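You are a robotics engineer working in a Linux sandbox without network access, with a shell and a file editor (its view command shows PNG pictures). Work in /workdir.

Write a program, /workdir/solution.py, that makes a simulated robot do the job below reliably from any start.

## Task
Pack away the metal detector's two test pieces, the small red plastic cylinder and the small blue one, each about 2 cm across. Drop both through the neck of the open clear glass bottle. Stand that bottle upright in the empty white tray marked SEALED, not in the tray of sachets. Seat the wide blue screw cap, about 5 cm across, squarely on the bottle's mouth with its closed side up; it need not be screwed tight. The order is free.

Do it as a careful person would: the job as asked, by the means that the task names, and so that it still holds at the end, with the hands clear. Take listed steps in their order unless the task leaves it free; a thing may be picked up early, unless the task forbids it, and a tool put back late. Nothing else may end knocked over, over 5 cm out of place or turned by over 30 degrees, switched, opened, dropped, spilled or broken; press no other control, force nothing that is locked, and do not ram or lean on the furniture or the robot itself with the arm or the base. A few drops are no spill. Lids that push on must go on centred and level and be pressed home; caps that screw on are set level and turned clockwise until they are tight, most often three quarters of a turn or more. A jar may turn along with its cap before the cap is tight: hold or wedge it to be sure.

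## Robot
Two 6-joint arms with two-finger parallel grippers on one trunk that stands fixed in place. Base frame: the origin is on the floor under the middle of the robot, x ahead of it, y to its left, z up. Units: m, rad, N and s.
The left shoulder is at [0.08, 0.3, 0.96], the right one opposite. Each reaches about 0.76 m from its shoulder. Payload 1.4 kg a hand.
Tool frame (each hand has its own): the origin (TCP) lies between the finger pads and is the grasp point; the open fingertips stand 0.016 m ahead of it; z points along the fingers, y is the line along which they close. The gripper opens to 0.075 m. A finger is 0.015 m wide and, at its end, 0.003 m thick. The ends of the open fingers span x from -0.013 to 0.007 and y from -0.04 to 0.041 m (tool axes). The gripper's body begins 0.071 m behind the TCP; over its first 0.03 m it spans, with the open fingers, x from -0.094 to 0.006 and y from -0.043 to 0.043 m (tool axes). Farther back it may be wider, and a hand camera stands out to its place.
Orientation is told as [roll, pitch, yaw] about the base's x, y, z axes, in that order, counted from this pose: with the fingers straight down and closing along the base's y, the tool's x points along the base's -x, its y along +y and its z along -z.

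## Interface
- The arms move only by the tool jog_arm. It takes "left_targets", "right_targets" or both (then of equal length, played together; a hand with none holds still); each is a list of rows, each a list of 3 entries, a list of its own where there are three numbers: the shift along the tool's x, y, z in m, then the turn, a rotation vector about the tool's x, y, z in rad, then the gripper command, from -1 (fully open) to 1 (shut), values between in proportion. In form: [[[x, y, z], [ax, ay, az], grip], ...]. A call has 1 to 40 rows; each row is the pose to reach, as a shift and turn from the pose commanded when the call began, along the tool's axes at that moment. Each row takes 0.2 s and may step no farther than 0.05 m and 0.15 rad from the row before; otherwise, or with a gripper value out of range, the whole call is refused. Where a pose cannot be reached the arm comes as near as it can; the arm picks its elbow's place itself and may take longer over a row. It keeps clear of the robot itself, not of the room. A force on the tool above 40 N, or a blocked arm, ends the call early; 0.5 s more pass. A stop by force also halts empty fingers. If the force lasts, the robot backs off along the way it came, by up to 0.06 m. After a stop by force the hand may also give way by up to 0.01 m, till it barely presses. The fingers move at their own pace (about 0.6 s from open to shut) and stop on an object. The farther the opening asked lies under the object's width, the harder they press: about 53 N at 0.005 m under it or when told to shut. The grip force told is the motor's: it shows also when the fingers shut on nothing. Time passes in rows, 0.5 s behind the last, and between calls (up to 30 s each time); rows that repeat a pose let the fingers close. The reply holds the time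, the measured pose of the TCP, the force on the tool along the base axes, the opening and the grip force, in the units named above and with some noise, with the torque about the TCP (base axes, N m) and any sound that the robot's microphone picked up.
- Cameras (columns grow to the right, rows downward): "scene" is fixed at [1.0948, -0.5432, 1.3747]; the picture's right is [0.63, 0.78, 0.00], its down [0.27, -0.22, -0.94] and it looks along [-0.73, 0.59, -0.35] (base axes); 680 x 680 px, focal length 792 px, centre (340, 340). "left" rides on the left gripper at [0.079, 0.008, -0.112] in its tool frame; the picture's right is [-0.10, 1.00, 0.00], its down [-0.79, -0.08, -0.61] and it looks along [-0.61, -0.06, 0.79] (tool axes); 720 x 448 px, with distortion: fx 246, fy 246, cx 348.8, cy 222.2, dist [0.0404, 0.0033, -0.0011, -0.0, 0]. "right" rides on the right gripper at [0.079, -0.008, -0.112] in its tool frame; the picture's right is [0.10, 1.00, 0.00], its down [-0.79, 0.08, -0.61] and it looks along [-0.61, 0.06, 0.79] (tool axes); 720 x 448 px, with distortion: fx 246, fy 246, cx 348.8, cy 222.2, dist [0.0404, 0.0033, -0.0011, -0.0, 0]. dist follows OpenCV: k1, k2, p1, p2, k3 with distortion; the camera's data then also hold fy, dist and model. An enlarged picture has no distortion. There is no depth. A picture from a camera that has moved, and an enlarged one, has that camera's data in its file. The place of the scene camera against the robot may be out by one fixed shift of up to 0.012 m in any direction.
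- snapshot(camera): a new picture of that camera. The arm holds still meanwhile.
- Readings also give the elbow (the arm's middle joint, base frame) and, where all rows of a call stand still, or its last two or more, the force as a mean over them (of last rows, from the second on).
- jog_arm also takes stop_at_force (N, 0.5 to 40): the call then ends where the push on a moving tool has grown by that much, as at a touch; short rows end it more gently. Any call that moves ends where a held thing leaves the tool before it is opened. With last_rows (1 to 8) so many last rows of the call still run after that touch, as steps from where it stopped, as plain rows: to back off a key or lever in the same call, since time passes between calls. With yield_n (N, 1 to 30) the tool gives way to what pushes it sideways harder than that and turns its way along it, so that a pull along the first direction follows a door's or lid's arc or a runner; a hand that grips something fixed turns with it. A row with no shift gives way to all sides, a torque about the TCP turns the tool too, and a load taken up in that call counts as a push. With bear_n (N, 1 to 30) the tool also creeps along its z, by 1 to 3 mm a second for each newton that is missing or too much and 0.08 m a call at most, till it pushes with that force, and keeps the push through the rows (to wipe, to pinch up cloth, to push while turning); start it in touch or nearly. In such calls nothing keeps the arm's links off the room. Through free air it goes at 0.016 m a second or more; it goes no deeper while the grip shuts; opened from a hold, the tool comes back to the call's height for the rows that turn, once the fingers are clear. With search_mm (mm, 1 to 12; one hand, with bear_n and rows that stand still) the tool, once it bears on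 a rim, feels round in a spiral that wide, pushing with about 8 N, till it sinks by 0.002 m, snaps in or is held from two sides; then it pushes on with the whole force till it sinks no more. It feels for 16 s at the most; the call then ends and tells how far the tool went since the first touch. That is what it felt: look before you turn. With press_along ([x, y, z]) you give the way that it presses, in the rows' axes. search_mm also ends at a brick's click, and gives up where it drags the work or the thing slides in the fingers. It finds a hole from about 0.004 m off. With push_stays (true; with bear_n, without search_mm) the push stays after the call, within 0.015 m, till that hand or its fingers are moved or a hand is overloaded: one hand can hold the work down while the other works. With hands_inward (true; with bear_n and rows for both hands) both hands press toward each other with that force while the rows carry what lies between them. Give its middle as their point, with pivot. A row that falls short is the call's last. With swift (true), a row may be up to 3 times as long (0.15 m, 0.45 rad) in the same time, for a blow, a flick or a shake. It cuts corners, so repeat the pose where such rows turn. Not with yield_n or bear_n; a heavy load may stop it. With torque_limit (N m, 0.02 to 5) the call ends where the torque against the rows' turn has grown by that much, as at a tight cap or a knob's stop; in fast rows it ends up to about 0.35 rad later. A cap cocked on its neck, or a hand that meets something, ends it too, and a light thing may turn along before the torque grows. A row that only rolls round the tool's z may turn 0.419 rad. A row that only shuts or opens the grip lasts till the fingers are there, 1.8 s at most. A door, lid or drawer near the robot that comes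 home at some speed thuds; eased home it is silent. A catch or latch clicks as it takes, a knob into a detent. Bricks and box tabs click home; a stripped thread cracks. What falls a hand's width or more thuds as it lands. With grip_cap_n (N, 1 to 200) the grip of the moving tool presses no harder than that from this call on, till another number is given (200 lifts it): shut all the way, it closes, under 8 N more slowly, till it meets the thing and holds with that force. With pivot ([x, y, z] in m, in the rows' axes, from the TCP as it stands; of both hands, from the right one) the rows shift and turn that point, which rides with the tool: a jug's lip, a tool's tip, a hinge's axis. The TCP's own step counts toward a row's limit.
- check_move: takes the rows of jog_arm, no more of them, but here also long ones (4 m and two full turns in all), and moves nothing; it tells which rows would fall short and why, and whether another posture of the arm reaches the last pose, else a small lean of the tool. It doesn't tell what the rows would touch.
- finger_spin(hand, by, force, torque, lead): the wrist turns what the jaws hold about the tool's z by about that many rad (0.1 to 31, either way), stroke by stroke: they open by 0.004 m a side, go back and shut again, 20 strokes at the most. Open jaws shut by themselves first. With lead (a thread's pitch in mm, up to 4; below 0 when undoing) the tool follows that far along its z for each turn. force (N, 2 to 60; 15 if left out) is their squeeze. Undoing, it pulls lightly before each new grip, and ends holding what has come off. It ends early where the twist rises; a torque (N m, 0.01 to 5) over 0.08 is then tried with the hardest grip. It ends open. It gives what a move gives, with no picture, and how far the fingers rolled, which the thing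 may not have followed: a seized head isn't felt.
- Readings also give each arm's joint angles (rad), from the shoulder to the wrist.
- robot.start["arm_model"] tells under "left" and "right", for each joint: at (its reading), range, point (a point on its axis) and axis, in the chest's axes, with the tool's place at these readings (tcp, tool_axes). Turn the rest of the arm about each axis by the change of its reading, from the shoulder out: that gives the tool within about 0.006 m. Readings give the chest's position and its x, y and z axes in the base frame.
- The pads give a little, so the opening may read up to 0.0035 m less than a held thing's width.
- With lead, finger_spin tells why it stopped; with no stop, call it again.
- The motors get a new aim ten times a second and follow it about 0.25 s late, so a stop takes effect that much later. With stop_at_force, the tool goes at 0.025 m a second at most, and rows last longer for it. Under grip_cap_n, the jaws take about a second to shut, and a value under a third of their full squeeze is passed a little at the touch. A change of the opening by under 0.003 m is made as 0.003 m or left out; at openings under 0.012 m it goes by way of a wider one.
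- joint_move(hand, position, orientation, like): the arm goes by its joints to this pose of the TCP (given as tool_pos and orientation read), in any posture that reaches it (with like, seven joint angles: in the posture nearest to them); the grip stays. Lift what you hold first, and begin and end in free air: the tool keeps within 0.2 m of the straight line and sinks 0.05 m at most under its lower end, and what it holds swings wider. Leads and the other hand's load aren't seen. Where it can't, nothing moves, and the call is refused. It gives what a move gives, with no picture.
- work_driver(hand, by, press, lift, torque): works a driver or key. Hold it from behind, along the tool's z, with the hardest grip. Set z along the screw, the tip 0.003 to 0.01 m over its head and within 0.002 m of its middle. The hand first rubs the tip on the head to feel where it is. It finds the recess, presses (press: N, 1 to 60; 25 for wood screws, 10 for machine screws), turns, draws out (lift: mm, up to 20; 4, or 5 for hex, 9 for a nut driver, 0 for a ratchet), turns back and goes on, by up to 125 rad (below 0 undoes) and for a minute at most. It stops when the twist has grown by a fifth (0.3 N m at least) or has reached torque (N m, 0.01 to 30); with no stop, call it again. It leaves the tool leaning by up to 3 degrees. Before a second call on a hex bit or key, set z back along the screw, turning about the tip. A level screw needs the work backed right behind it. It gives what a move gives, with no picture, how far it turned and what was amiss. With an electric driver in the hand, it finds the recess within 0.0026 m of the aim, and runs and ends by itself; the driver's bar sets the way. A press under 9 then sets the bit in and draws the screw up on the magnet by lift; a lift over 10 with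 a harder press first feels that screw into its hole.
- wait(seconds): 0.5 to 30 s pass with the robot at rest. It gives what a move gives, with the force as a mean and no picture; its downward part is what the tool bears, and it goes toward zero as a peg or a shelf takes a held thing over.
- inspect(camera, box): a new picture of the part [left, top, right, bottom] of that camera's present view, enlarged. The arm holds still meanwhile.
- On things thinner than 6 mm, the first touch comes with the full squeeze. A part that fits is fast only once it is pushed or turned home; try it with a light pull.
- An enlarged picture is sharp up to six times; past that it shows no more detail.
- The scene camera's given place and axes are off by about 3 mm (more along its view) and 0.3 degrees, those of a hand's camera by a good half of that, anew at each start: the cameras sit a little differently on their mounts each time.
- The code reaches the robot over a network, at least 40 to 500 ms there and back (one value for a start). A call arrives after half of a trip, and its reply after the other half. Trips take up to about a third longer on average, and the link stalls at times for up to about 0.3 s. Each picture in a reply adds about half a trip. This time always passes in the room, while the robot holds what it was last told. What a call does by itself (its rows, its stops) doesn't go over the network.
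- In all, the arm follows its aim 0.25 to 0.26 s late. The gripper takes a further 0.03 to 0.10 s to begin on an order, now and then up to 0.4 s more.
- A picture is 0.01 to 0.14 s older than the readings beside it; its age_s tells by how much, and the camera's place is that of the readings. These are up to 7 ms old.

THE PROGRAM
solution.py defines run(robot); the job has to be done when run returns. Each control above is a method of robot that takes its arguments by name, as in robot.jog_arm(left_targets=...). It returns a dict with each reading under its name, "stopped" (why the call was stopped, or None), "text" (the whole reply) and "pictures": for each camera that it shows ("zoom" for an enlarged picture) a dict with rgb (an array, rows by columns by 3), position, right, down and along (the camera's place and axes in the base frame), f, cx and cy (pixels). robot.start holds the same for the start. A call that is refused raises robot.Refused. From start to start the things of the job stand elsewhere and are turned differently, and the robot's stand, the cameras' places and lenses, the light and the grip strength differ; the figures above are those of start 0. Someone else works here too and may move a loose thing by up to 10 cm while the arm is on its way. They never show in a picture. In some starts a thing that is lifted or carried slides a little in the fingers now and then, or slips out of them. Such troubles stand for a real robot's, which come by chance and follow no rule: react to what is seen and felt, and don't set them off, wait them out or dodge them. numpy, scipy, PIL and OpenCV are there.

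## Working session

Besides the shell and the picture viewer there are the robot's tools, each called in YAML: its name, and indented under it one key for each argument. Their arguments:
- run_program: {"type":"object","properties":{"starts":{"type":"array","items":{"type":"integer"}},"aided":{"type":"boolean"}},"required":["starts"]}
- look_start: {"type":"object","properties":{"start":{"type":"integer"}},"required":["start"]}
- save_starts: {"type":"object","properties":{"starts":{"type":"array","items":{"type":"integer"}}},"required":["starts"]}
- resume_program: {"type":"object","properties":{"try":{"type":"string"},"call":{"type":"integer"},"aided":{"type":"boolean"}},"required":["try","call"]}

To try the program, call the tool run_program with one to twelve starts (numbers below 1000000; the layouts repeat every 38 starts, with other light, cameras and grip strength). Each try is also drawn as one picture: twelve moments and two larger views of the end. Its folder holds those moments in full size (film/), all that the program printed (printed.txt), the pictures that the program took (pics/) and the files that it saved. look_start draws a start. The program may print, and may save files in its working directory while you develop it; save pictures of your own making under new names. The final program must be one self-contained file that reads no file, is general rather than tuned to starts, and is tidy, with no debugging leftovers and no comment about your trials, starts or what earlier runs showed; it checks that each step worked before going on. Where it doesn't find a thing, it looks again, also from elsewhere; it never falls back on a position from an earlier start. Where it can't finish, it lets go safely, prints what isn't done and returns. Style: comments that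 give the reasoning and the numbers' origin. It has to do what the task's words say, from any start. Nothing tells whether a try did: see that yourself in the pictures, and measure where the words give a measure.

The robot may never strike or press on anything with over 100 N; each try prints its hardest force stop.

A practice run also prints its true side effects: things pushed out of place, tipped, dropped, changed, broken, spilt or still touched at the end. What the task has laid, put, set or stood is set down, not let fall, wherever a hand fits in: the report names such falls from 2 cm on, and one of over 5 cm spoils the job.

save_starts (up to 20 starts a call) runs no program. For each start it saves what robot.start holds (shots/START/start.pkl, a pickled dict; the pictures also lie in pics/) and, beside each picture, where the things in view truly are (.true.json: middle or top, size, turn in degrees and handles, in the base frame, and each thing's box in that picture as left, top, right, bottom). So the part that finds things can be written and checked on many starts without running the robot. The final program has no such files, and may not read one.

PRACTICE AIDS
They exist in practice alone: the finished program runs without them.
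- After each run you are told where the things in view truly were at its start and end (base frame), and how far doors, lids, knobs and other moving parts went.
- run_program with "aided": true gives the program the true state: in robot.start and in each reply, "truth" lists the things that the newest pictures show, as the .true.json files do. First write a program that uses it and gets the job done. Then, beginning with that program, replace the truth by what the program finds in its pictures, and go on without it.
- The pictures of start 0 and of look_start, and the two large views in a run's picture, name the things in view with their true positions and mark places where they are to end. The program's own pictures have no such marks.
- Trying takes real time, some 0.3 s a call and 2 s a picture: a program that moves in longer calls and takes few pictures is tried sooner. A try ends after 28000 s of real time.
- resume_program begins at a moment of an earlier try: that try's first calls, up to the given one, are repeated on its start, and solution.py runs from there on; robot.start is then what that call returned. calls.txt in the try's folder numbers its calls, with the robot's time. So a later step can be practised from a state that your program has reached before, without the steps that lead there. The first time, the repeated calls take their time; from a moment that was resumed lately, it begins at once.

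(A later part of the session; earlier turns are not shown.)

```bash
cd /workdir && ls . src dev && wc -l src/* && cat src/a_head.py src/b_view.py
```

```text
.:
build.sh
dev
pics
runs
shots
solution.py
src
start0

dev:
base.py
capstat.py
data.py
devlog.py
draw.py
drift.py
e1.py
e10.py
e11.py
e12.py
e2.py
e3.py
e4.py
e5.py
e6.py
e7.py
e8.py
e9.py
ed.py
fitk.py
lib.py
m0.jpg
m12.jpg
m18.jpg
m6.jpg
old_arm.py
parse.py
plantest.py
sfm.py
show.sh
src_v1
summ.py
v.jpg
v2.jpg
views.pkl

src:
a_head.py
b_view.py
c_search.py
d_arm.py
e_plan.py
f_job.py
   57 src/a_head.py
  266 src/b_view.py
  113 src/c_search.py
  263 src/d_arm.py
  203 src/e_plan.py
  369 src/f_job.py
 1271 total
"""Pack two test pieces into a glass bottle, stand it in the SEALED tray and cap it."""
import contextlib
import functools
import itertools
from collections import namedtuple

import cv2
import numpy as np
from scipy import ndimage
from scipy.spatial.transform import Rotation

UP = np.array([0.0, 0.0, 1.0])
LEVEL = np.array([1.0, 1.0, 0.0])  # multiply by this to drop a vector's height
DEG = np.pi / 180

TABLE = 0.88
PIECE = ((0.011, -0.011), (0.012, -0.010), (0.012, 0.009), (0.010, 0.011))
CAP = ((0.0239, -0.013), (0.0239, 0.0115), (0.0224, 0.013))
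SHAPES = {"red piece": PIECE, "blue piece": PIECE, "cap": CAP}
BORE, NECK, BODY, BOTTLE_HEIGHT = 0.0155, 0.0185, 0.035, 0.136
BOTTLE = ((0.017, 0.0), (NECK, -0.0012), (NECK, -0.022), (0.032, -0.044), (BODY, -0.054), (BODY, -0.132))
SEALED_TRAY, SACHET_TRAY = (0.21, 0.17, 0.04), (0.31, 0.2, 0.03)
TRAY_RIM, TRAY_CORNER, TRAY_FLOOR = 0.008, 0.018, 0.004


def turn(vector):
    """Rotation matrix of a rotation vector."""
    return cv2.Rodrigues(np.asarray(vector, float))[0]


def rotvec(matrix):
    return Rotation.from_matrix(matrix).as_rotvec()


def length(vectors):
    return np.linalg.norm(vectors, axis=-1)


def unit(vectors):
    return vectors / np.maximum(length(vectors), 1e-12)[..., None]


def heading(yaw):
    """Level unit vector(s) at this angle from the base's x."""
    return np.stack([np.cos(yaw), np.sin(yaw), 0 * yaw], -1)


def swing(source, target):
    """The shortest rotation that takes one unit vector to another."""
    axis = np.cross(source, target)
    return turn(unit(axis) * np.arctan2(length(axis), source @ target))


def lean(axis):
    """Angle of an axis from the vertical."""
    return np.arccos(min(1.0, abs(axis[2])))


# ---------------------------------------------------------------- pictures

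Fit = namedtuple("Fit", "centre axis quality")  # quality: the share of the outline that the picture bears out


def best_of(fits):
    return max(fits, key=lambda fit: fit.quality)


class View:
    """A picture with its camera's place (eye) and axes (columns: right, down, along)."""

    def __init__(self, picture):
        self.rgb = np.ascontiguousarray(picture["rgb"], np.uint8)
        self.eye = np.array(picture["position"], float)
        axes = np.column_stack([picture["right"], picture["down"], picture["along"]])
        self.axes = Rotation.from_matrix(axes).as_matrix()
        self.f = float(picture["f"])
        # The centre is counted from the picture's corner; arrays count from the first pixel's middle.
        self.centre = np.array([picture["cx"], picture["cy"]]) - 0.5
        self.dist = np.array(picture.get("dist", np.zeros(5)), float)
        self.size = np.array(self.rgb.shape[1::-1])
        self.white = np.ones(3)
        self.open = np.ones(self.rgb.shape[:2], bool)  # False where the gripper hides the room

    def project(self, points):
        local = (points - self.eye) @ self.axes
        xy = np.clip(local[..., :2] / np.maximum(local[..., 2:], 1e-3), -4, 4)
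        if self.dist.any():
            k1, k2, p1, p2, k3 = self.dist
            r2 = (xy ** 2).sum(-1, keepdims=True)
            skew = np.array([p2, p1])
            xy = xy * (1 + r2 * (k1 + r2 * (k2 + r2 * k3)) + 2 * (xy @ skew)[..., None]) + r2 * skew
        return xy * self.f + self.centre

    def rays(self, pixels):
        """Unit directions, in the base frame, through these pixels."""
        xy = (np.asarray(pixels, float).reshape(-1, 1, 2) - self.centre) / self.f
        xy = cv2.undistortPoints(xy, np.eye(3), self.dist)[:, 0]
        return unit(np.c_[xy, np.ones(len(xy))]) @ self.axes.T

    def look_up(self, image, pixels):
        """Nearest values of an image; zero outside it."""
        u, v = np.moveaxis(np.rint(pixels).astype(int), -1, 0)
        inside = (u >= 0) & (v >= 0) & (u < self.size[0]) & (v < self.size[1])
        return (image[v * inside, u * inside].T * inside.T).T

    def sees(self, points):
        return self.look_up(self.open, self.project(points))

    def scale(self, point):
        """Pixels to the metre at this point."""
        return self.f / max((point - self.eye) @ self.axes[:, 2], 0.02)


def room_turn(view, doubt):
    """The rotation that makes the room's straight edges run along the base axes."""
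    grey = cv2.cvtColor(view.rgb, cv2.COLOR_RGB2GRAY)
    found = cv2.createLineSegmentDetector().detect(grey)[0]
    if found is None:
        return np.eye(3)
    ends = found.reshape(-1, 2, 2)
    span = length(ends[:, 0] - ends[:, 1])
    keep = (span > 18) & view.look_up(view.open, ends.mean(1))
    if keep.sum() < 10:
        return np.eye(3)
    # Each edge and the eye span a plane, which holds the axis that the edge runs along.
    normals = unit(np.cross(view.rays(ends[keep, 0]), view.rays(ends[keep, 1])))
    trust = (np.minimum(span[keep], 100) / 30) ** 1.5 / 0.012 ** 2
    total = np.zeros(3)
    for gate in np.geomspace(max(doubt, 0.015), 0.006, 14):
        turned = normals @ turn(total).T
        axis = np.eye(3)[np.abs(turned).argmin(1)]
        miss, slope = (turned * axis).sum(1), np.cross(turned, axis)
        weighted = slope.T * trust / (1 + (miss / gate) ** 2) ** 2
        total -= np.linalg.solve(weighted @ slope + np.eye(3) / doubt ** 2, weighted @ miss + total / doubt ** 2)
    return turn(total)


def white_of(view):
    """The camera's colour cast: walls and steel, which fill most of any picture, are grey."""
    pixels = view.rgb[view.open][::7].astype(float)
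    pixels = pixels[(pixels.max(1) < 250) & (pixels.min(1) > 50) & (pixels.min(1) > 0.5 * pixels.max(1))]
    return np.median(pixels / pixels.mean(1, keepdims=True), axis=0) if len(pixels) else np.ones(3)


def tint(rgb, name):
    """How far the thing's own colour outweighs the others: 0 for grey, about 0.6 on the things."""
    red, green, blue = np.moveaxis(rgb, -1, 0)
    own, other = (red, np.maximum(green, blue)) if name == "red piece" else (blue, np.maximum(red, green))
    return (own - other) / (own + 12)


def edge_field(view, blur):
    """Per pixel, the edge's direction as a doubled angle, with a length that saturates at 1.

    An edge is weighed against the grain and against its surroundings, so that faint glass on the bare
    table counts for as much as sharp clutter does.
    """
    image = cv2.GaussianBlur(view.rgb.astype(np.float32), (0, 0), blur)
    gx, gy = (cv2.Sobel(image, -1, *order, scale=0.125) for order in ((1, 0), (0, 1)))
    field = cv2.GaussianBlur(np.dstack([(gx * gx - gy * gy).mean(2), (2 * gx * gy).mean(2)]), (0, 0), 0.8)
    power = length(field)
    grain = max(4 * np.percentile(power[::3, ::3], 30), 1 / max(blur, 1) ** 2)
    around = cv2.GaussianBlur(power, (0, 0), 3 + 10 * blur)
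    return field / (power + grain + 0.5 * around)[..., None] * view.open[..., None]


def edge_match(view, field, points, tangents):
    """For each model point, how well an edge of the picture runs along its tangent (-1 to 1)."""
    pixels = view.project(points)
    tx, ty = np.moveaxis(unit(view.project(points + 1e-3 * tangents) - pixels), -1, 0)
    seen = view.look_up(field, pixels)
    return seen[..., 0] * (ty * ty - tx * tx) - seen[..., 1] * 2 * tx * ty


def ring(radius, height, count):
    """Points and tangents of a level circle."""
    spokes = heading(np.arange(count) * 2 * np.pi / count)
    return radius * spokes + height * UP, np.cross(UP, spokes)


def cylinder_outline(view, shape, centre, axis, count=90):
    """Points on a cylinder's silhouette, evenly spaced in the picture, with their outward normals there."""
    points = centre + np.vstack([ring(r, z, 120)[0] for r, z in shape]) @ swing(UP, axis).T
    pixels = view.project(points)
    hull = cv2.convexHull(pixels.astype(np.float32), returnPoints=False).ravel()
    hull = np.r_[hull, hull[0]]
    sides = np.diff(pixels[hull], axis=0)
    way = np.r_[0, np.cumsum(length(sides))]
    marks = (np.arange(count) + 0.5) * way[-1] / count
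    normals = unit(sides[np.searchsorted(way, marks) - 1]) @ [[0, -1], [1, 0]]
    return np.column_stack([np.interp(marks, way, column) for column in points[hull].T]), normals


def bottle_edges(eye, mouths, parts, count):
    """Points and tangents on the rim's two circles and on both flanks of the profile's first parts."""
    mouths = np.asarray(mouths)[..., None, :]
    toward = (eye - mouths) * LEVEL
    across = np.cross(UP, unit(toward))
    points, tangents = [], []
    # The rim is a ridge between two bevels: from above, the outer bevel's foot shows on the near side
    # and the inner one's on the far side.
    angle = (((np.arange(2 * count) + 0.5) / (2 * count) - 0.5) * np.pi)[:, None]
    for side, foot in ((1, NECK), (-1, BORE)):
        spoke = side * (np.cos(angle) * unit(toward) + np.sin(angle) * across)
        for radius, height in (BOTTLE[0], (foot, BOTTLE[1][1])):
            points.append(mouths + radius * spoke + height * UP)
            tangents.append(np.cross(UP, spoke))
    for (r0, z0), (r1, z1) in zip(BOTTLE[1:1 + parts], BOTTLE[2:]):
        share = (np.arange(count) + 0.5) / count
        radius, height, flare = r0 + share * (r1 - r0), z0 + share * (z1 - z0), (r1 - r0) / (z1 - z0)
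        # On the silhouette the surface's normal is square to the line of sight.
        cos = np.clip((radius + flare * (eye[2] - mouths[..., 2] - height)) / length(toward), -1, 1)[..., None]
        for side in (-1, 1):
            spoke = cos * unit(toward) + side * np.sqrt(1 - cos ** 2) * across
            points.append(mouths + radius[:, None] * spoke + height[:, None] * UP)
            tangents.append(UP + flare * spoke)
    return np.concatenate(points, -2), np.concatenate(tangents, -2)


def bottle_match(view, field, points, tangents):
    """Half of a whole bottle's points are the rim's, half the flanks'. Both must show: any upright fits a flank."""
    match = edge_match(view, field, points, tangents)
    return np.sqrt(np.maximum(match.reshape(*match.shape[:-1], 2, -1).mean(-1), 0).prod(-1))


def snap_to_edges(view, outline, centre, axis, reach, free_axis=False, name=None):
    """Shift (and lean) a model until its outline lies on the picture's edges."""
    image = cv2.GaussianBlur((view.rgb / view.white).astype(np.float32), (0, 0), 0.8)
    for window in np.geomspace(max(reach, 4), 4, 8):
        points, normals = outline(centre, axis)
        pixels = view.project(points)
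        steps = np.arange(-int(window) - 3, int(window) + 4)
        probes = pixels[:, None] + steps[:, None] * normals[:, None]
        along = (normals @ [[0, 1], [-1, 0]])[:, None]
        colours = np.mean([cv2.remap(image, (probes + k * along).astype(np.float32), None, cv2.INTER_LINEAR,
                                     borderMode=cv2.BORDER_REPLICATE) for k in (-2, 0, 2)], axis=0)
        strength = length(np.gradient(colours, axis=1))
        if name:
            own = np.clip(tint(colours, name) / 0.3, 0.05, 1)
            strength *= np.roll(own, 3, axis=1) * (1.3 - np.roll(own, -3, axis=1))
        best = 3 + (strength * np.exp(-(steps / window) ** 2))[:, 3:-3].argmax(1)
        before, peak, after = (strength[np.arange(len(best)), best + k] for k in (-1, 0, 1))
        miss = steps[best] + np.clip(0.5 * (after - before) / np.maximum(2 * peak - before - after, 1e-3), -1, 1)
        clear = peak ** 2 / (peak ** 2 + 2.0 ** 2) * view.sees(points)
        motions = list(np.eye(3)) + [np.cross(pin, points - centre) / 0.02 for pin in np.eye(3) if free_axis]
        slope = np.column_stack([((view.project(points + 1e-4 * m) - pixels) * normals).sum(1) / 1e-4 for m in motions])
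        step = np.zeros(len(motions))
        for gate in (window, window / 2, window / 3, window / 4):
            weighted = slope.T * clear / (1 + ((miss - slope @ step) / gate) ** 2) ** 2
            step = np.linalg.solve(weighted @ slope + np.eye(len(step)) / 0.01 ** 2, weighted @ miss)
        centre = centre + step[:3]
        if free_axis:
            axis = turn(step[3:] / 0.02) @ axis
    return Fit(centre, axis, np.mean(clear * (np.abs(miss - slope @ step) < 1.5)))


def fit_cylinder(view, name, centre, axis=UP, free_axis=False, reach=0.003):
    def outline(centre, axis):
        return cylinder_outline(view, SHAPES[name], centre, axis)
    return snap_to_edges(view, outline, centre, axis, reach * view.scale(centre), free_axis, name)


def peaks(score, spacing, count):
    """Indices of the highest local maxima, best first."""
    found = np.argwhere((score == ndimage.maximum_filter(score, spacing)) & (score > 0))
    return [tuple(index) for index in found[np.argsort(-score[tuple(found.T)])[:count]]]


def seek_cylinder(view, name, guess, axis=UP, free_axis=False):
    """Find a cylinder anywhere in an enlarged picture: slide its silhouette over the colour, then fit."""
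    colour = np.clip((tint(cv2.blur(view.rgb, (3, 3)) / view.white, name) - 0.1) / 0.2, 0, 1).astype(np.float32)
    pixel = view.project(guess)
    outline = view.project(cylinder_outline(view, SHAPES[name], guess, axis, 40)[0]) - pixel
    half = int(1.3 * np.abs(outline).max()) + 2
    inner, outer = (cv2.fillConvexPoly(np.zeros((2 * half + 1,) * 2, np.float32),
                                       np.rint(grow * outline + half).astype(np.int32), 1) for grow in (1, 1.3))
    stamp = inner / inner.sum() - 0.7 * (outer - inner) / (outer - inner).sum()
    score = cv2.filter2D(colour, -1, stamp, borderType=cv2.BORDER_REPLICATE)
    starts = [view.eye + view.rays([u, v])[0] * length(guess - view.eye) for v, u in peaks(score - 0.25, half, 2)]
    return best_of(fit_cylinder(view, name, start, axis, free_axis) for start in starts + [guess])


def mouth_outline(view, mouth, parts=1):
    points, tangents = bottle_edges(view.eye, mouth, parts, 14)
    return points, unit(view.project(points + 1e-4 * tangents) - view.project(points)) @ [[0, -1], [1, 0]]


def seek_mouth(view, guess, depth_doubt, side_doubt=1.0):
    """Find the bottle's mouth in an enlarged picture, by the edges of its rim and neck."""
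    scale, distance = view.scale(guess), length(guess - view.eye)
    stride = max(1, int(round(0.0003 * scale)))
    field = edge_field(view, max(1.0, 0.7 * stride))[::stride, ::stride]
    pad = int(0.04 * scale / stride)
    rows, columns = field.shape[:2]
    cos, sin = (np.pad(field[..., k], pad) for k in (0, 1))
    allowed = length(np.indices((columns, rows)).T * stride - view.project(guess)) < side_doubt * scale
    starts = []
    # Steps of 2.5 % in distance change the rim's radius by less than half a millimetre.
    count = int(np.ceil(depth_doubt / distance / 0.025))
    for ratio in 1.025 ** np.arange(-count, count + 1):
        mouth = view.eye + ratio * (guess - view.eye)
        points, normals = mouth_outline(view, mouth)
        offsets = np.clip(np.rint((view.project(points) - view.project(mouth)) / stride).astype(int) + pad, 0, 2 * pad)
        score = np.zeros((rows, columns), np.float32)
        for (u, v), (nx, ny) in zip(offsets, normals.tolist()):
            score += (nx * nx - ny * ny) * cos[v:v + rows, u:u + columns] + 2 * nx * ny * sin[v:v + rows, u:u + columns]
        v, u = np.unravel_index((score * allowed).argmax(), score.shape)
        ray = view.rays([u * stride, v * stride])[0]
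        starts.append((score[v, u], view.eye + ray * ((mouth - view.eye) @ view.axes[:, 2]) / (ray @ view.axes[:, 2])))
    fits, sharp = [], edge_field(view, 1.0)
    for _, start in sorted(starts, key=lambda start: -start[0])[:3]:
        mouth = snap_to_edges(view, lambda mouth, _: mouth_outline(view, mouth), start, UP, 0.0007 * scale)[0]
        points, tangents = bottle_edges(view.eye, mouth, 4, 20)
        shown = np.maximum(view.sees(points).reshape(2, -1).mean(1), [0.4, 0.25])
        fits.append(Fit(mouth, UP, bottle_match(view, sharp, points, tangents) / np.sqrt(shown.prod())))
    return best_of(fits)


def hide_cylinder(view, name, centre, axis):
    outline = view.project(cylinder_outline(view, SHAPES[name], centre, axis)[0])
    covered = cv2.fillConvexPoly(np.zeros(view.open.shape, np.uint8), outline.astype(np.int32), 1)
    view.open &= cv2.dilate(covered, np.ones((9, 9), np.uint8)) == 0
```

```bash
cd /workdir && cat src/c_search.py
```

```text
# ---------------------------------------------------------------- searching the table

CELL = 0.003  # of the grid on which trays are sought: about a pixel of the lookouts' pictures


def on_level(view, pixels, height):
    """Where the lines of sight through these pixels come down to this height."""
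    rays = view.rays(pixels)
    return view.eye + rays * (height - view.eye[2]) / np.minimum(rays[:, 2:], -1e-3)


def in_workspace(points):
    """In front of the robot, and no more than a hand's width beyond either shoulder's reach of 0.76 m."""
    x, y = points[..., 0], points[..., 1]
    return (x > 0.3) & (np.hypot(x - 0.08, np.abs(y) - 0.3) < 0.84)


def colour_mask(view, name):
    return (tint(cv2.blur(view.rgb, (3, 3)) / view.white, name) > 0.22) & view.open


def cylinder_candidates(view, name, height, count=2):
    """Places of the colour patches that look most like the cylinder with its middle at this height."""
    labels, boxes, middles = cv2.connectedComponentsWithStats(colour_mask(view, name).astype(np.uint8))[1:]
    places = on_level(view, np.nan_to_num(middles), height)
    scored = []
    for label in np.flatnonzero(in_workspace(places) & (boxes[:, 4] > 20)):
        outline = view.project(cylinder_outline(view, SHAPES[name], places[label], UP, 24)[0])
        model = cv2.fillConvexPoly(np.zeros(labels.shape, np.uint8), np.rint(outline).astype(np.int32), 1) > 0
        shared = (labels[model] == label).sum()
        scored.append((shared / (model.sum() + boxes[label, 4] - shared), label))
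    return [places[label] for overlap, label in sorted(scored, reverse=True)[:count] if overlap > 0.15]


def table_grid(height, cell):
    """A square of places that holds the workspace however it is turned: x by column, y by row."""
    count = int(1.5 / cell)
    cells = (np.indices((count, count)).T - (count - 1) / 2) * cell
    return np.dstack([cells + [0.6, 0.0], np.full((count, count), height)])


def bottle_candidates(views, count=3):
    """Places of the mouth at which all the pictures together best show the outline of an upright bottle."""
    grid, total = table_grid(TABLE + BOTTLE_HEIGHT + TRAY_FLOOR / 2, 0.004), 0
    for view in views:
        pixels = np.indices(view.size // 2).T * 2
        places = on_level(view, pixels, grid[0, 0, 2]).reshape(*pixels.shape[:2], 3)
        possible, field = in_workspace(places), edge_field(view, 0.3)
        score = np.zeros(possible.shape)
        score[possible] = np.concatenate([bottle_match(view, field, *bottle_edges(view.eye, some, 4, 6))
                                          for some in np.array_split(places[possible], 30)])
        score = cv2.resize(ndimage.maximum_filter(score, 3), tuple(view.size), interpolation=cv2.INTER_NEAREST)
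        total = total + view.look_up(score, view.project(grid))
    return [grid[index] for index in peaks(ndimage.gaussian_filter(total, 0.7), 15, count)]


class Tray:
    """A rectangular tray, by the middle of its rim and the heading of its long side."""

    def __init__(self, size, centre, yaw):
        self.half, self.centre, self.yaw = np.array(size[:2]) / 2, centre, yaw
        self.axes = turn([0, 0, yaw])

    def outside(self, points):
        """Level distance from the rim's outer edge; negative inside."""
        beyond = np.abs(((points - self.centre) @ self.axes)[..., :2]) - self.half + TRAY_CORNER
        return length(np.maximum(beyond, 0)) + np.minimum(beyond.max(-1), 0) - TRAY_CORNER


def find_tray(views, size, allowed):
    """The best match of a tray's rim in the pictures laid flat at the rim's height."""
    grid, slope = table_grid(TABLE + size[2], CELL), 0
    for view in views:
        pixels = view.project(grid).astype(np.float32)
        grey = cv2.GaussianBlur(cv2.cvtColor(view.rgb, cv2.COLOR_RGB2GRAY).astype(np.float32), (0, 0), 0.7)
        gradient = np.dstack(np.gradient(cv2.remap(grey, pixels, None, cv2.INTER_LINEAR))[::-1])
        usable = ndimage.binary_erosion(view.look_up(view.open, pixels), iterations=2) & (grid[..., 0] > 0.3)
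        slope = slope + gradient / np.hypot(length(gradient), 2.0)[..., None] * usable[..., None] / len(views)
    count, middle, best = len(grid), grid.mean((0, 1)), (None, 0.15)
    for yaw in np.arange(0, 90, 2) * DEG:
        warp = cv2.getRotationMatrix2D(((count - 1) / 2,) * 2, yaw / DEG, 1)
        turned = cv2.transform(cv2.warpAffine(slope.astype(np.float32), warp, (count, count)), warp[:, :2])
        rising = turned ** 3 / ((turned ** 2).sum(2, keepdims=True) + 1e-6)  # only edges square to the axis count
        for quarter, sides in enumerate((size[:2], size[1::-1])):
            scores = []
            for axis, sign in itertools.product((0, 1), (-1, 1)):
                span = int((sides[1 - axis] / 2 - TRAY_CORNER) / CELL) * 2 + 1
                run = sign * cv2.blur(rising[..., axis], (span, 1) if axis else (1, span))
                outer, inner = (np.roll(run, -sign * round((sides[axis] / 2 - inset) / CELL), 1 - axis)
                                for inset in (0, TRAY_RIM))
                # The white rim is lit from above: brighter than the wall inside it and, but for glare,
                # than what lies outside.
                scores.append((np.maximum(-outer, 0.5 * outer) + np.maximum(inner, -0.3 * inner)) / 2)
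            score = 0.7 * np.mean(scores, 0) + 0.3 * np.min(scores, 0)
            score *= cv2.warpAffine((allowed & in_workspace(grid)).astype(np.uint8), warp, (count, count))
            index = np.unravel_index(score.argmax(), score.shape)
            if score[index] > best[1]:
                centre = middle + turn([0, 0, yaw]) @ (grid[index] - middle)
                best = (Tray(size, centre, yaw + quarter * np.pi / 2), score[index])
    note('trayq', best[1], best[0] and best[0].centre)  #DEV
    return best[0]


def find_trays(views):
    """The empty tray and the tray of sachets, or None for one that does not show. They differ in size and in the
    sachets' magenta print, which covers about a fifth of the full one."""
    grid, printed = table_grid(TABLE + 0.02, CELL), 0
    for view in views:
        red, green, blue = np.moveaxis(view.look_up(view.rgb, view.project(grid)) / view.white, -1, 0)
        magenta = (red > 1.3 * green + 5) & (blue > 1.15 * green + 5) & (red > 120) & (grid[..., 0] > 0.4)
        printed = np.maximum(printed, ndimage.uniform_filter(magenta.astype(np.float32), int(0.14 / CELL)))
    return find_tray(views, SEALED_TRAY, printed < 0.05), find_tray(views, SACHET_TRAY, printed > 0.03)
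```

```bash
cd /workdir && cat src/d_arm.py
```

```text
# ---------------------------------------------------------------- cameras and arms

FINGERS_DOWN = np.diag([-1.0, 1.0, -1.0])  # tool axes at orientation zero
WIDEST = 0.075
CAMERA = np.array([0.079, 0.0, -0.112])  # on the tool


class Setback(Exception):
    """A step did not work; the job looks afresh and tries again."""


def attitude(yaw, tilt, roll=0.0):
    """Tool axes with the fingers tilted from straight down toward the heading yaw."""
    return turn([0, 0, yaw]) @ turn([0, -tilt, 0]) @ FINGERS_DOWN @ turn([0, 0, roll])


def between(start, end, step, turn_step=0.13):
    """Poses on the straight way from one pose to another, without the first."""
    shift, spin = end[0] - start[0], rotvec(end[1] @ start[1].T)
    count = int(max(1, np.ceil(length(shift) / step), np.ceil(length(spin) / turn_step)))
    return [(start[0] + shift * k / count, turn(spin * k / count) @ start[1]) for k in range(1, count + 1)]


def finger_corners(opening, side):
    """A finger is a pyramid, from its thin tip to a root 25 mm thick (tool axes)."""
    corners = np.array([[0.006, 0, 0.016], [0.002, 0.003, 0.016], [0.007, 0, -0.063],
                        [0.007, 0.025, -0.063], [-0.02, 0.025, -0.063], [-0.065, 0, -0.063]])
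    return (corners + [0, opening / 2, 0]) * [1, side, 1]


class Camera:
    """The fixed scene camera, and what the hands' cameras share with it."""

    def __init__(self, robot, name):
        self.robot, self.name = robot, name
        self.shift = np.zeros(3)  # true place less the place told
        self.view = None

    def place(self, view):
        view.eye = view.eye + self.shift
        return view

    def correct(self, shift):
        self.shift, self.view.eye = self.shift + shift, self.view.eye + shift

    def look(self):
        self.view = self.place(View(self.robot.snapshot(camera=self.name)["pictures"][self.name]))
        self.view.white = white_of(self.view)
        return self.view

    def enlarge(self, point, radius):
        """An enlarged picture of a ball round this point."""
        pixels = self.view.project(point + radius * np.vstack([np.eye(3), -np.eye(3)]) @ self.view.axes.T)
        half = np.maximum(np.ptp(pixels, axis=0) / 2, self.view.size / 12)  # sharp up to six times
        half = np.minimum(half, self.view.size / 2)
        middle = np.clip((pixels.min(0) + pixels.max(0)) / 2, half, self.view.size - half)
        box = np.r_[middle - half, middle + half].tolist()
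        view = self.place(View(self.robot.inspect(camera=self.name, box=box)["pictures"]["zoom"]))
        view.white = self.view.white
        return view


class Hand(Camera):
    """One arm with its gripper and camera. Poses given to it are true ones, not the motors' readings."""

    def __init__(self, robot, side):
        super().__init__(robot, side)
        model = robot.start["arm_model"][side]
        points = np.array(model["point"])
        self.base, self.shoulder, _, elbow, wrist = points[:5] + robot.start["chest position"]
        self.stretch = length(elbow - self.shoulder) + length(wrist - elbow)
        # How far the hand bends down from the forearm's line, with the wrist 0.07 rad short of its stop.
        self.flex = np.arccos(unit(wrist - elbow) @ model["tool_axes"][2])
        self.flex += model["range"][4][1] - model["at"][4] - 0.07
        wrist, swivel = (points[4:6] - model["tcp"]) @ np.transpose(model["tool_axes"])
        self.swivel, self.palm = np.r_[wrist[:2], swivel[2]], swivel[2] - wrist[2]  # where the last two axes cross
        self.reply = robot.start
        self.aim = self.reading()  # the pose last commanded, which rows count from
        self.gap = WIDEST  # the opening last commanded
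        self.droop = 0.0  # how far the present load pulls the soft arm down
        self.load = np.zeros(3)  # where the held thing sits, from the TCP in tool axes
        self.twist, self.doubt = np.eye(3), 5 * DEG  # true tool axes against the read ones
        self.mount = None  # the camera's place and axes on the tool

    def value(self, key):
        return np.array(self.reply[f"{self.name}_{key}"], float)

    def reading(self):
        return self.value("tool_pos"), Rotation.from_euler("xyz", self.value("orientation")).as_matrix() @ FINGERS_DOWN

    def twist_at(self, tcp, tool):
        """The twist in tool axes at a read pose. It comes from the arm's joints, so it doesn't roll with the hand."""
        across = np.cross(UP, tcp + tool @ self.swivel - self.base) @ tool
        roll = turn([0, 0, np.arctan2(across[0], across[1])])
        return roll.T @ self.twist @ roll, roll

    def truly(self, tcp, tool):
        """The true pose for a read one. An error in pitch lowers the hand too, by a lever of about 0.22 m."""
        return tcp + self.shift - 0.22 * rotvec(self.twist)[1] * UP, tool @ self.twist_at(tcp, tool)[0]

    def as_reading(self, tcp, tool):
        read = tcp, tool
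        for _ in range(2):
            place, axes = self.truly(*read)
            read = read[0] + tcp - place, tool @ axes.T @ read[1]
        return read

    def pose(self):
        return self.truly(*self.reading())

    def bearing(self, point):
        return np.arctan2(point[1] - self.base[1], point[0] - self.base[0])

    def skeleton(self, tcp, tool):
        """Shoulder and wrist at a read pose. Both lie in the upright plane through the base and the swivel."""
        swivel = tcp + tool @ self.swivel
        out = unit((swivel - self.base) * LEVEL)
        shoulder = self.base * LEVEL + out * length((self.shoulder - self.base) * LEVEL) + self.shoulder * UP
        return shoulder, swivel - self.palm * unit((tool[:, 2] @ out) * out + tool[:, 2] * UP)

    def strain(self, tcp, tool, slack=0.0):
        """How far a read pose lies beyond the reach at its height and beyond the wrist's range (both negative if
        it can be taken), and which way is outward. Upper arm and forearm are nearly equally long."""
        shoulder, wrist = self.skeleton(tcp, tool)
        span, palm = wrist - shoulder, tcp + tool @ self.swivel - wrist
        out, reach = unit(span * LEVEL), np.sqrt(max((self.stretch - slack) ** 2 - span[2] ** 2, 0))
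        forearm = np.arcsin(unit(span)[2]) - np.arccos(min(length(span) / self.stretch, 1))
        return span @ out - reach, forearm - np.arctan2(palm[2], palm @ out) - self.flex, out

    def within_reach(self, tcp, tool, slack):
        """A read pose, drawn toward the shoulder till the elbow keeps some bend, and tilted up as the wrist needs."""
        for _ in range(8):
            excess, _, out = self.strain(tcp, tool, slack)
            place = tcp - max(excess, 0) * out
            overbent = self.strain(place, tool)[1]
            if overbent < 0.005:
                break
            tool = turn(0.7 * overbent * np.cross(out, UP)) @ tool
        return place, tool

    def nearest(self, tcp, tool, slack):
        return self.truly(*self.within_reach(*self.as_reading(tcp, tool), slack))

    def place(self, view):
        """Put a picture's camera where it truly is, and mask the gripper."""
        (read_tcp, read_tool), (tcp, tool) = self.reading(), self.pose()
        view.eye, view.axes = tcp + tool @ read_tool.T @ (view.eye - read_tcp), tool @ read_tool.T @ view.axes
        body = np.array(list(itertools.product((0.007, -0.09), (-0.065, 0.065), (-0.06, -0.13))))
        hidden = np.zeros(view.open.shape, np.uint8)
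        for corners in [body] + [finger_corners(self.value("opening"), side) for side in (-1, 1)]:
            cv2.fillConvexPoly(hidden, cv2.convexHull(view.project(tcp + corners @ tool.T).astype(np.int32)), 1)
        view.open = hidden == 0
        return view

    def look(self):
        """Take a picture, and learn from the room's edges in it how the hand is truly turned."""
        view = super().look()
        (read_tcp, read_tool), (tcp, tool) = self.reading(), self.pose()
        self.mount = (view.eye - tcp) @ tool, tool.T @ view.axes
        roll = self.twist_at(read_tcp, read_tool)[1]
        self.twist = turn(roll @ rotvec(read_tool.T @ room_turn(view, self.doubt) @ tool))
        self.doubt = 0.7 * DEG
        self.carry_view()
        return view

    def carry_view(self):
        """Move the last picture's camera to where the hand is now."""
        tcp, tool = self.pose()
        self.view.eye, self.view.axes = tcp + tool @ self.mount[0], tool @ self.mount[1]

    def enlarge(self, point, radius):
        self.carry_view()
        return super().enlarge(point, radius)

    def play(self, aims, slack=0.0005, **options):
        """Command a series of read poses. None is asked beyond the reach: the robot would change its own aim."""
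        grip = 1 - 2 * self.gap / WIDEST
        poses = [self.aim]
        for aim in aims:
            poses += between(poses[-1], self.within_reach(*aim, slack), 0.045, 0.14)
        for first in range(1, len(poses), 40):
            batch = poses[first:first + 40]
            origin, axes = self.aim
            rows = [[((tcp - origin) @ axes).tolist(), rotvec(axes.T @ tool).tolist(), grip] for tcp, tool in batch]
            self.reply = self.robot.jog_arm(**{f"{self.name}_targets": rows}, **options)
            self.aim = batch[-1]
            self.doubt = min(5 * DEG, self.doubt + 0.03 * length(rows[-1][1]))  # the twist changes with the posture
            note('.', self.name[0], len(rows), self.reading()[0], (self.reading()[0] - self.aim[0]) * 1e3, rotvec(self.reading()[1] @ self.aim[1].T) * 1e3, self.value('opening'))  #DEV
            fell_short = "out of reach" in self.reply["text"] and "short by 0.0 m" not in self.reply["text"]
            if self.reply["stopped"] or fell_short:
                tcp, tool = self.reading()
                self.aim = self.within_reach(tcp + self.droop * self.holds() * UP, tool, 0.002)
                self.anchor()
                raise Setback(self.reply["stopped"] or f"the {self.name} arm fell short of its aim")

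    def move(self, *poses, step=0.03):
        aims = [self.aim]
        for tcp, tool in poses:
            aims += between(aims[-1], self.as_reading(tcp + self.droop * UP, tool), step)
        self.play(aims[1:])

    def anchor(self):
        """After a stop the robot's aim is only roughly known. A move to an absolute pose makes it exact again."""
        tcp, tool = self.aim
        angles = Rotation.from_matrix(tool @ FINGERS_DOWN).as_euler("xyz")
        with contextlib.suppress(self.robot.Refused):
            self.reply = self.robot.joint_move(hand=self.name, position=tcp.tolist(), orientation=angles.tolist(),
                                               like=self.value("joint angles").tolist())
            note('.anchor', (self.reading()[0] - self.aim[0]) * 1e3, rotvec(self.reading()[1] @ self.aim[1].T) * 1e3)  #DEV

    def settle(self, tcp, tool, across=0.001, height=0.003, step=0.01):
        """Go to a pose and work off what the joints' friction leaves; they stick most in height."""
        goal, goal_tool = self.within_reach(*self.as_reading(tcp, tool), 0.001)
        if length(goal - self.reading()[0]) > 0.008:
            self.move((tcp, tool), step=step)
        for _ in range(8):
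            place, axes = self.reading()
            miss = goal - place
            if length(miss[:2]) < across and abs(miss[2]) < height:
                break
            lead = np.clip(self.aim[0] + 0.7 * miss - goal, -0.03, 0.03)
            spin = np.clip(rotvec(self.aim[1] @ goal_tool.T) + 0.4 * rotvec(goal_tool @ axes.T), -0.05, 0.05)
            self.play(between(self.aim, (goal + lead, turn(spin) @ goal_tool), step))

    def come_down(self, aim):
        """Run up to an aim from the side and from above. Coming the same way each time, the joints' friction and
        backlash leave the same lag, to about half a millimetre."""
        tcp, tool = aim
        top = tcp + 0.03 * UP
        way = [self.aim, (self.aim[0] * LEVEL + top * UP, self.aim[1]),
               (top + 0.012 * heading(self.bearing(tcp) + np.pi / 2), tool), (tcp + 0.02 * UP, tool), aim]
        self.play([pose for start, end in zip(way, way[1:]) for pose in between(start, end, 0.007)])

    def set_gap(self, gap, **options):
        """Open or shut the fingers; returns the opening that they reach."""
        self.gap, self.droop = gap, 0.0
        self.play([self.aim] * 3, **options)
        return self.value("opening")

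    def lower(self, depth):
        """Sink by this much in short steps, or until something bears the load. Returns the depth that is left.

        The force reading is too rough for a light touch. A touch shows in the soft arm staying behind its aim:
        first the droop goes, as the weight is taken over, and then it presses with a few newtons.
        """
        floor, lags = self.reading()[0][2] - depth, []
        for _ in range(30):
            left = self.reading()[0][2] - floor
            lags.append(self.reading()[0][2] - self.aim[0][2])
            if left < 0.0015 or (lags[-1] > max(min(lags) + 0.008, -0.004) and lags[-1] - lags[-2] > 0.0025):
                break
            self.play([(self.aim[0] - min(left + 0.001, 0.005) * UP, self.aim[1])])
        note('lower', np.round(np.array(lags) * 1e3, 1), left * 1e3)  #DEV
        pressed = lags[-1] - max(min(lags), -0.004)
        if pressed > 0.006:  # take the pressure off, or the hand would dive as it opens
            self.play([(self.aim[0] + (pressed - 0.004) * UP, self.aim[1])])
        return left

    def holds(self):
        """Shut fingers that stay more than 15 mm apart have something between them."""
        return self.gap == 0 and self.value("opening") > 0.015
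```

```bash
cd /workdir && cat src/e_plan.py
```

```text
# ---------------------------------------------------------------- choosing hand and grip

# The hand's slants (tilt and roll, in degrees), each with its cost. The more it tilts, the farther it reaches, but
# the lower its camera hangs: at the table, the tilt ends at 59 degrees. Rolling swings the camera aside and gains
# another 25 mm, though the fingers then take a thing askew, which is only good for setting it down nearer.
LOW_SLANTS = {(20, 0): 0.3, (28, 0): 0.15, (35, 0): 0.05, (42, 0): 0, (47, 0): 0.03, (51, 0): 0.17, (54, 0): 0.4,
              (57, 0): 0.75, (59, 0): 1.1, (59, 25): 1.5, (61, 35): 2, (64, 45): 3}
HIGH_SLANTS = {(48, 0): 0.03, (54, 0): 0, (60, 0): 0, (66, 0): 0.04, (72, 0): 0.14, (78, 0): 0.37, (84, 0): 0.75,
               (90, 0): 1.3}

# How each thing is taken. rise: the TCP over the thing's place (a cylinder's middle, the bottle's mouth), which
# keeps the fingertips 3 mm off the table or off the bottle's shoulder. gap: the opening on the way in, some 10 mm
# a side more than the width. force: N, well under the full 53. droop: how far the soft arm sinks under its weight.
Grip = namedtuple("Grip", "rise width gap force droop slants")
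PIECE_GRIP = Grip(0.008, 0.024, 0.044, 25, 0.0, LOW_SLANTS)
GRIPS = {"red piece": PIECE_GRIP, "blue piece": PIECE_GRIP, "cap": Grip(0.007, 0.048, 0.064, 30, 0.0, LOW_SLANTS),
         "bottle": Grip(-0.009, 2 * NECK, 0.066, 40, 0.036, HIGH_SLANTS)}
TRAVEL = TABLE + 0.2  # a TCP at this height takes the hand over the bottle, and the bottle over the trays
TIP_REACH = 0.013  # the tilted fingertips can still pinch a thing this far beyond the TCP

Transfer = namedtuple("Transfer", "cost hand slant pick_tool goal goal_tool")
NO_WAY = Transfer(np.inf, *[None] * 5)


def cheapest(transfers):
    return min([NO_WAY, *transfers], key=lambda transfer: transfer.cost)


@functools.lru_cache
def hand_balls(gap):
    """The hand as balls (x, y, z, radius in tool axes): fingers' edges, body, and the camera on its stick."""
    balls = []
    for side in (-1, 1):
        corners = finger_corners(gap, side)
        balls += [np.linspace(np.r_[corners[tip], 0], np.r_[corners[root], 0], 9)
                  for tip, root in ((0, 2), (1, 3), (1, 4))]
    balls.append(list(itertools.product((-0.015, -0.045, -0.075), (-0.025, 0, 0.025),
                                        np.arange(-0.085, -0.22, -0.03), [0.024])))
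    balls.append(np.linspace([0.01, 0, -0.15, 0.012], np.r_[CAMERA, 0.02], 5))
    return np.vstack(balls)


def grip_point(name, place, tool):
    """The TCP for holding a thing at this place. A far tilted hand grips higher up: its camera's housing reaches
    13 mm under the lens, and is to keep 4 mm off the table."""
    return np.r_[place[:2], max(place[2] + GRIPS[name].rise, TABLE + 0.017 - (tool @ CAMERA)[2])]


def way_down(hand, tcp, tool, laden=False):
    """Four poses: at travel height, where the thing is looked at, just over it, and at it.

    A load goes straight down. An empty hand comes a little from behind, and tilts to 65 degrees at most until
    it has looked: beyond that its camera no longer sees down to the thing.
    """
    back = -unit(tool[:, 2] * LEVEL) * (not laden)
    looking = turn(max(lean(tool[:, 2]) - 65 * DEG, 0) * np.cross(back, UP)) @ tool
    return [hand.nearest(tcp + 0.03 * back + max(TRAVEL - tcp[2], 0.07) * UP, looking, 0.008),
            hand.nearest(tcp + 0.03 * back + 0.07 * UP, looking, 0.008),
            hand.nearest(tcp + 0.012 * back + 0.03 * UP, tool, 0.003), (tcp, tool)]


class Layout:
    """Where things stand (places) and which way a toppled piece lies (lying), and what follows for the hands."""

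    def __init__(self, hands, places, lying, sealed_tray, sachet_tray=None):
        self.hands, self.places, self.lying = hands, places, lying
        self.trays = [tray for tray in (sealed_tray, sachet_tray) if tray]

    def bottle_in_tray(self):
        return self.trays[0].outside(self.places["bottle"]) < -BODY / 2

    def clearance(self, points, but):
        """Distance from each point to the nearest tray wall or thing."""
        height = points[:, 2]
        gaps = [(np.abs(tray.outside(points) + TRAY_RIM / 2) - TRAY_RIM / 2, height - tray.centre[2])
                for tray in self.trays]
        for name, place in self.places.items():
            if name != but:
                radii, levels = np.transpose(BOTTLE[::-1] if name == "bottle" else SHAPES[name])
                gaps.append((length((points - place) * LEVEL) - np.interp(height - place[2], levels, radii),
                             height - place[2] - levels[-1]))
        gaps = np.moveaxis(gaps, 1, -1)
        return (length(np.maximum(gaps, 0)) + np.minimum(gaps.max(-1), 0)).min(0)

    def pose_cost(self, hand, name, place, tool, laden):
        """The risk of a grip: it grows as the room round the hand, or the spare reach, falls below 20 mm."""
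        tcp = grip_point(name, place, tool)
        excess, overbent, _ = hand.strain(*hand.as_reading(tcp + laden * GRIPS[name].droop / 2 * UP, tool))
        excess += 0.015 * laden  # a load has to get all the way, with a little reach left to correct by
        if excess > TIP_REACH or overbent > 0:
            return np.inf
        balls, poses = hand_balls(GRIPS[name].gap), way_down(hand, tcp, tool)
        swept = []
        for at, axes in poses + [((a[0] + b[0]) / 2, b[1]) for a, b in zip(poses, poses[1:])]:
            forearm = np.linspace(*hand.skeleton(at, axes), 12)[6:]  # the elbow only ever lifts it off this line
            swept += [np.c_[at + balls[:, :3] @ axes.T, balls[:, 3]], np.c_[forearm, np.full(6, 0.035)]]
        swept = np.vstack(swept)
        room = (self.clearance(swept[:, :3], name) - swept[:, 3]).min()
        if room < -0.006:  # the balls are up to that much too large
            return np.inf
        return 3 * max(1 - room / 0.02, 0) ** 3 + max(1 + excess / 0.02, 0) ** 3

    def best_tool(self, hand, name, place, slant, laden):
        """The least cost of holding a thing at this place with this slant, and the tool's axes that have it."""
        bearing, swerves = hand.bearing(place), sorted(np.arange(-60, 61, 10) * DEG, key=abs)
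        if name in self.lying and not laden:  # it has to be taken across its round side, give or take 15 degrees
            along = np.arctan(np.tan(np.arctan2(*self.lying[name][1::-1]) - bearing))
            swerves = [along - np.clip(along / 4, -15 * DEG, 15 * DEG)]
        best = np.inf, None
        for swerve in swerves:
            if 0.5 * swerve ** 2 < best[0]:
                # The camera sits 8 mm toward the robot's flank; the roll goes the way that lifts it.
                tool = attitude(bearing + swerve, slant[0] * DEG, -np.sign(hand.base[1]) * slant[1] * DEG)
                cost = self.pose_cost(hand, name, place, tool, laden) + 0.5 * swerve ** 2
                best = (cost, tool) if cost < best[0] else best
        return best

    def picks(self, name, source):
        """The ways to take a thing up, cheapest first."""
        picks = []
        for hand, (slant, slant_cost) in itertools.product(self.hands, GRIPS[name].slants.items()):
            cost, tool = self.best_tool(hand, name, source, slant, False)
            if cost < np.inf:
                picks.append(Transfer(cost + slant_cost, hand, slant, tool, None, None))
        return sorted(picks, key=lambda pick: pick.cost)

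    def deliver(self, name, picks, goals):
        """The best way from one of these grips to one of the goals (place, cost). The slant stays the same
        throughout, so that the thing stays upright."""
        best = NO_WAY
        for pick, (goal, goal_cost) in itertools.product(picks, sorted(goals, key=lambda goal: goal[1])):
            if pick.cost + goal_cost < best.cost:
                cost, tool = self.best_tool(pick.hand, name, goal, pick.slant, True)
                best = cheapest([best, pick._replace(cost=pick.cost + goal_cost + cost, goal=goal, goal_tool=tool)])
        return best

    def tray_spots(self):
        """Places for the mouth in the tray: near its middle, but away from other things and where a hand can
        easily get over the bottle."""
        tray, spots = self.trays[0], []
        play = tray.half - TRAY_RIM - BODY - 0.018  # leaves 18 mm to the wall for the errors of camera and arm
        for share in itertools.product((-1, -0.5, 0, 0.5, 1), (-1, 0, 1)):
            offset = tray.axes[:, :2] @ (share * play)
            mouth = (tray.centre + offset) * LEVEL + (TABLE + TRAY_FLOOR + BOTTLE_HEIGHT) * UP
            excess = min(hand.strain(mouth + 0.03 * UP, attitude(hand.bearing(mouth), 45 * DEG))[0]
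                         for hand in self.hands)
            room = min([length((place - mouth) * LEVEL) - BODY - SHAPES[name][1][0]
                        for name, place in self.places.items() if name != "bottle"] + [0.05])
            if room > 0.01:
                spots.append((mouth, 0.3 * np.square(share).sum() + 25 * max(excess + 0.02, 0) + 50 * (0.05 - room)))
        return spots

    def free_spots(self, name, depth=0.16):
        """The roomiest places for setting a thing down: between the arms, and no nearer than the job's own things,
        where there is sure to be table."""
        front = min([place[0] for place in self.places.values()] + [tray.centre[0] - 0.06 for tray in self.trays])
        floor = np.array(list(itertools.product(front + np.arange(0.01, depth, 0.02), np.arange(-0.15, 0.25, 0.025),
                                                [TABLE])))
        radius, height = (BODY, BOTTLE_HEIGHT) if name == "bottle" else np.max(SHAPES[name], 0)
        room = np.min([self.clearance(floor, name)] + [tray.outside(floor) for tray in self.trays], 0) - radius
        costs = 2 * np.maximum(1 - room / 0.06, 0) ** 2 + 5 * np.hypot(floor[:, 0], np.abs(floor[:, 1]) + 0.3)
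        order = [index for index in np.argsort(costs) if room[index] > 0.015][:12]
        return [(floor[index] + height * UP, costs[index] - costs.min()) for index in order]

    def plan(self, name):
        """The next transfer for a thing, and whether it goes all the way or to a place from which it can."""
        picks = self.picks(name, self.places[name])
        if name in self.lying:
            # A piece drops onto its foot once its axis is raised beyond 43 degrees (its diagonal). So it is taken
            # steeply and set down with nearly level fingers, at the front, where the camera hangs beside the table.
            picks = [pick._replace(slant=(88, 0)) if pick.slant[0] <= 35 else pick._replace(cost=pick.cost + 5)
                     for pick in picks]
            return self.deliver(name, picks, self.free_spots(name, 0.02)), False
        if name == "bottle":
            goals = self.tray_spots()
        else:
            goals = [(self.places["bottle"] + (SHAPES[name][-1][1] + 0.008) * UP, 0)]

        def home(picks):
            return self.deliver(name, [pick for pick in picks if not pick.slant[1]], goals)

        best = direct = home(picks)
        handover = 1.5  # a second grip is about as risky as one with 4 mm of room
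        for spot, cost in self.free_spots(name):
            if handover + cost < best.cost:
                first = self.deliver(name, picks, [(spot, handover + cost)])
                if first.cost < best.cost:
                    best = cheapest([best, first._replace(cost=first.cost + home(self.picks(name, spot)).cost)])
        return best, best is direct

    def make_room(self, name):
        """A thing that keeps the hands from this one, and a transfer that takes it away."""
        for other in sorted(self.places.keys() - {name}, key=lambda other: other == "bottle"):
            rest = {thing: place for thing, place in self.places.items() if thing != other}
            if Layout(self.hands, rest, self.lying, *self.trays).picks(name, rest[name]):
                spots = self.tray_spots() if other == "bottle" else self.free_spots(other)
                spots = [spot for spot in spots if length(spot[0] - self.places[other]) > 0.035]
                transfer = self.deliver(other, self.picks(other, self.places[other]), spots)
                if transfer is not NO_WAY:
                    return other, transfer
        return name, NO_WAY
```

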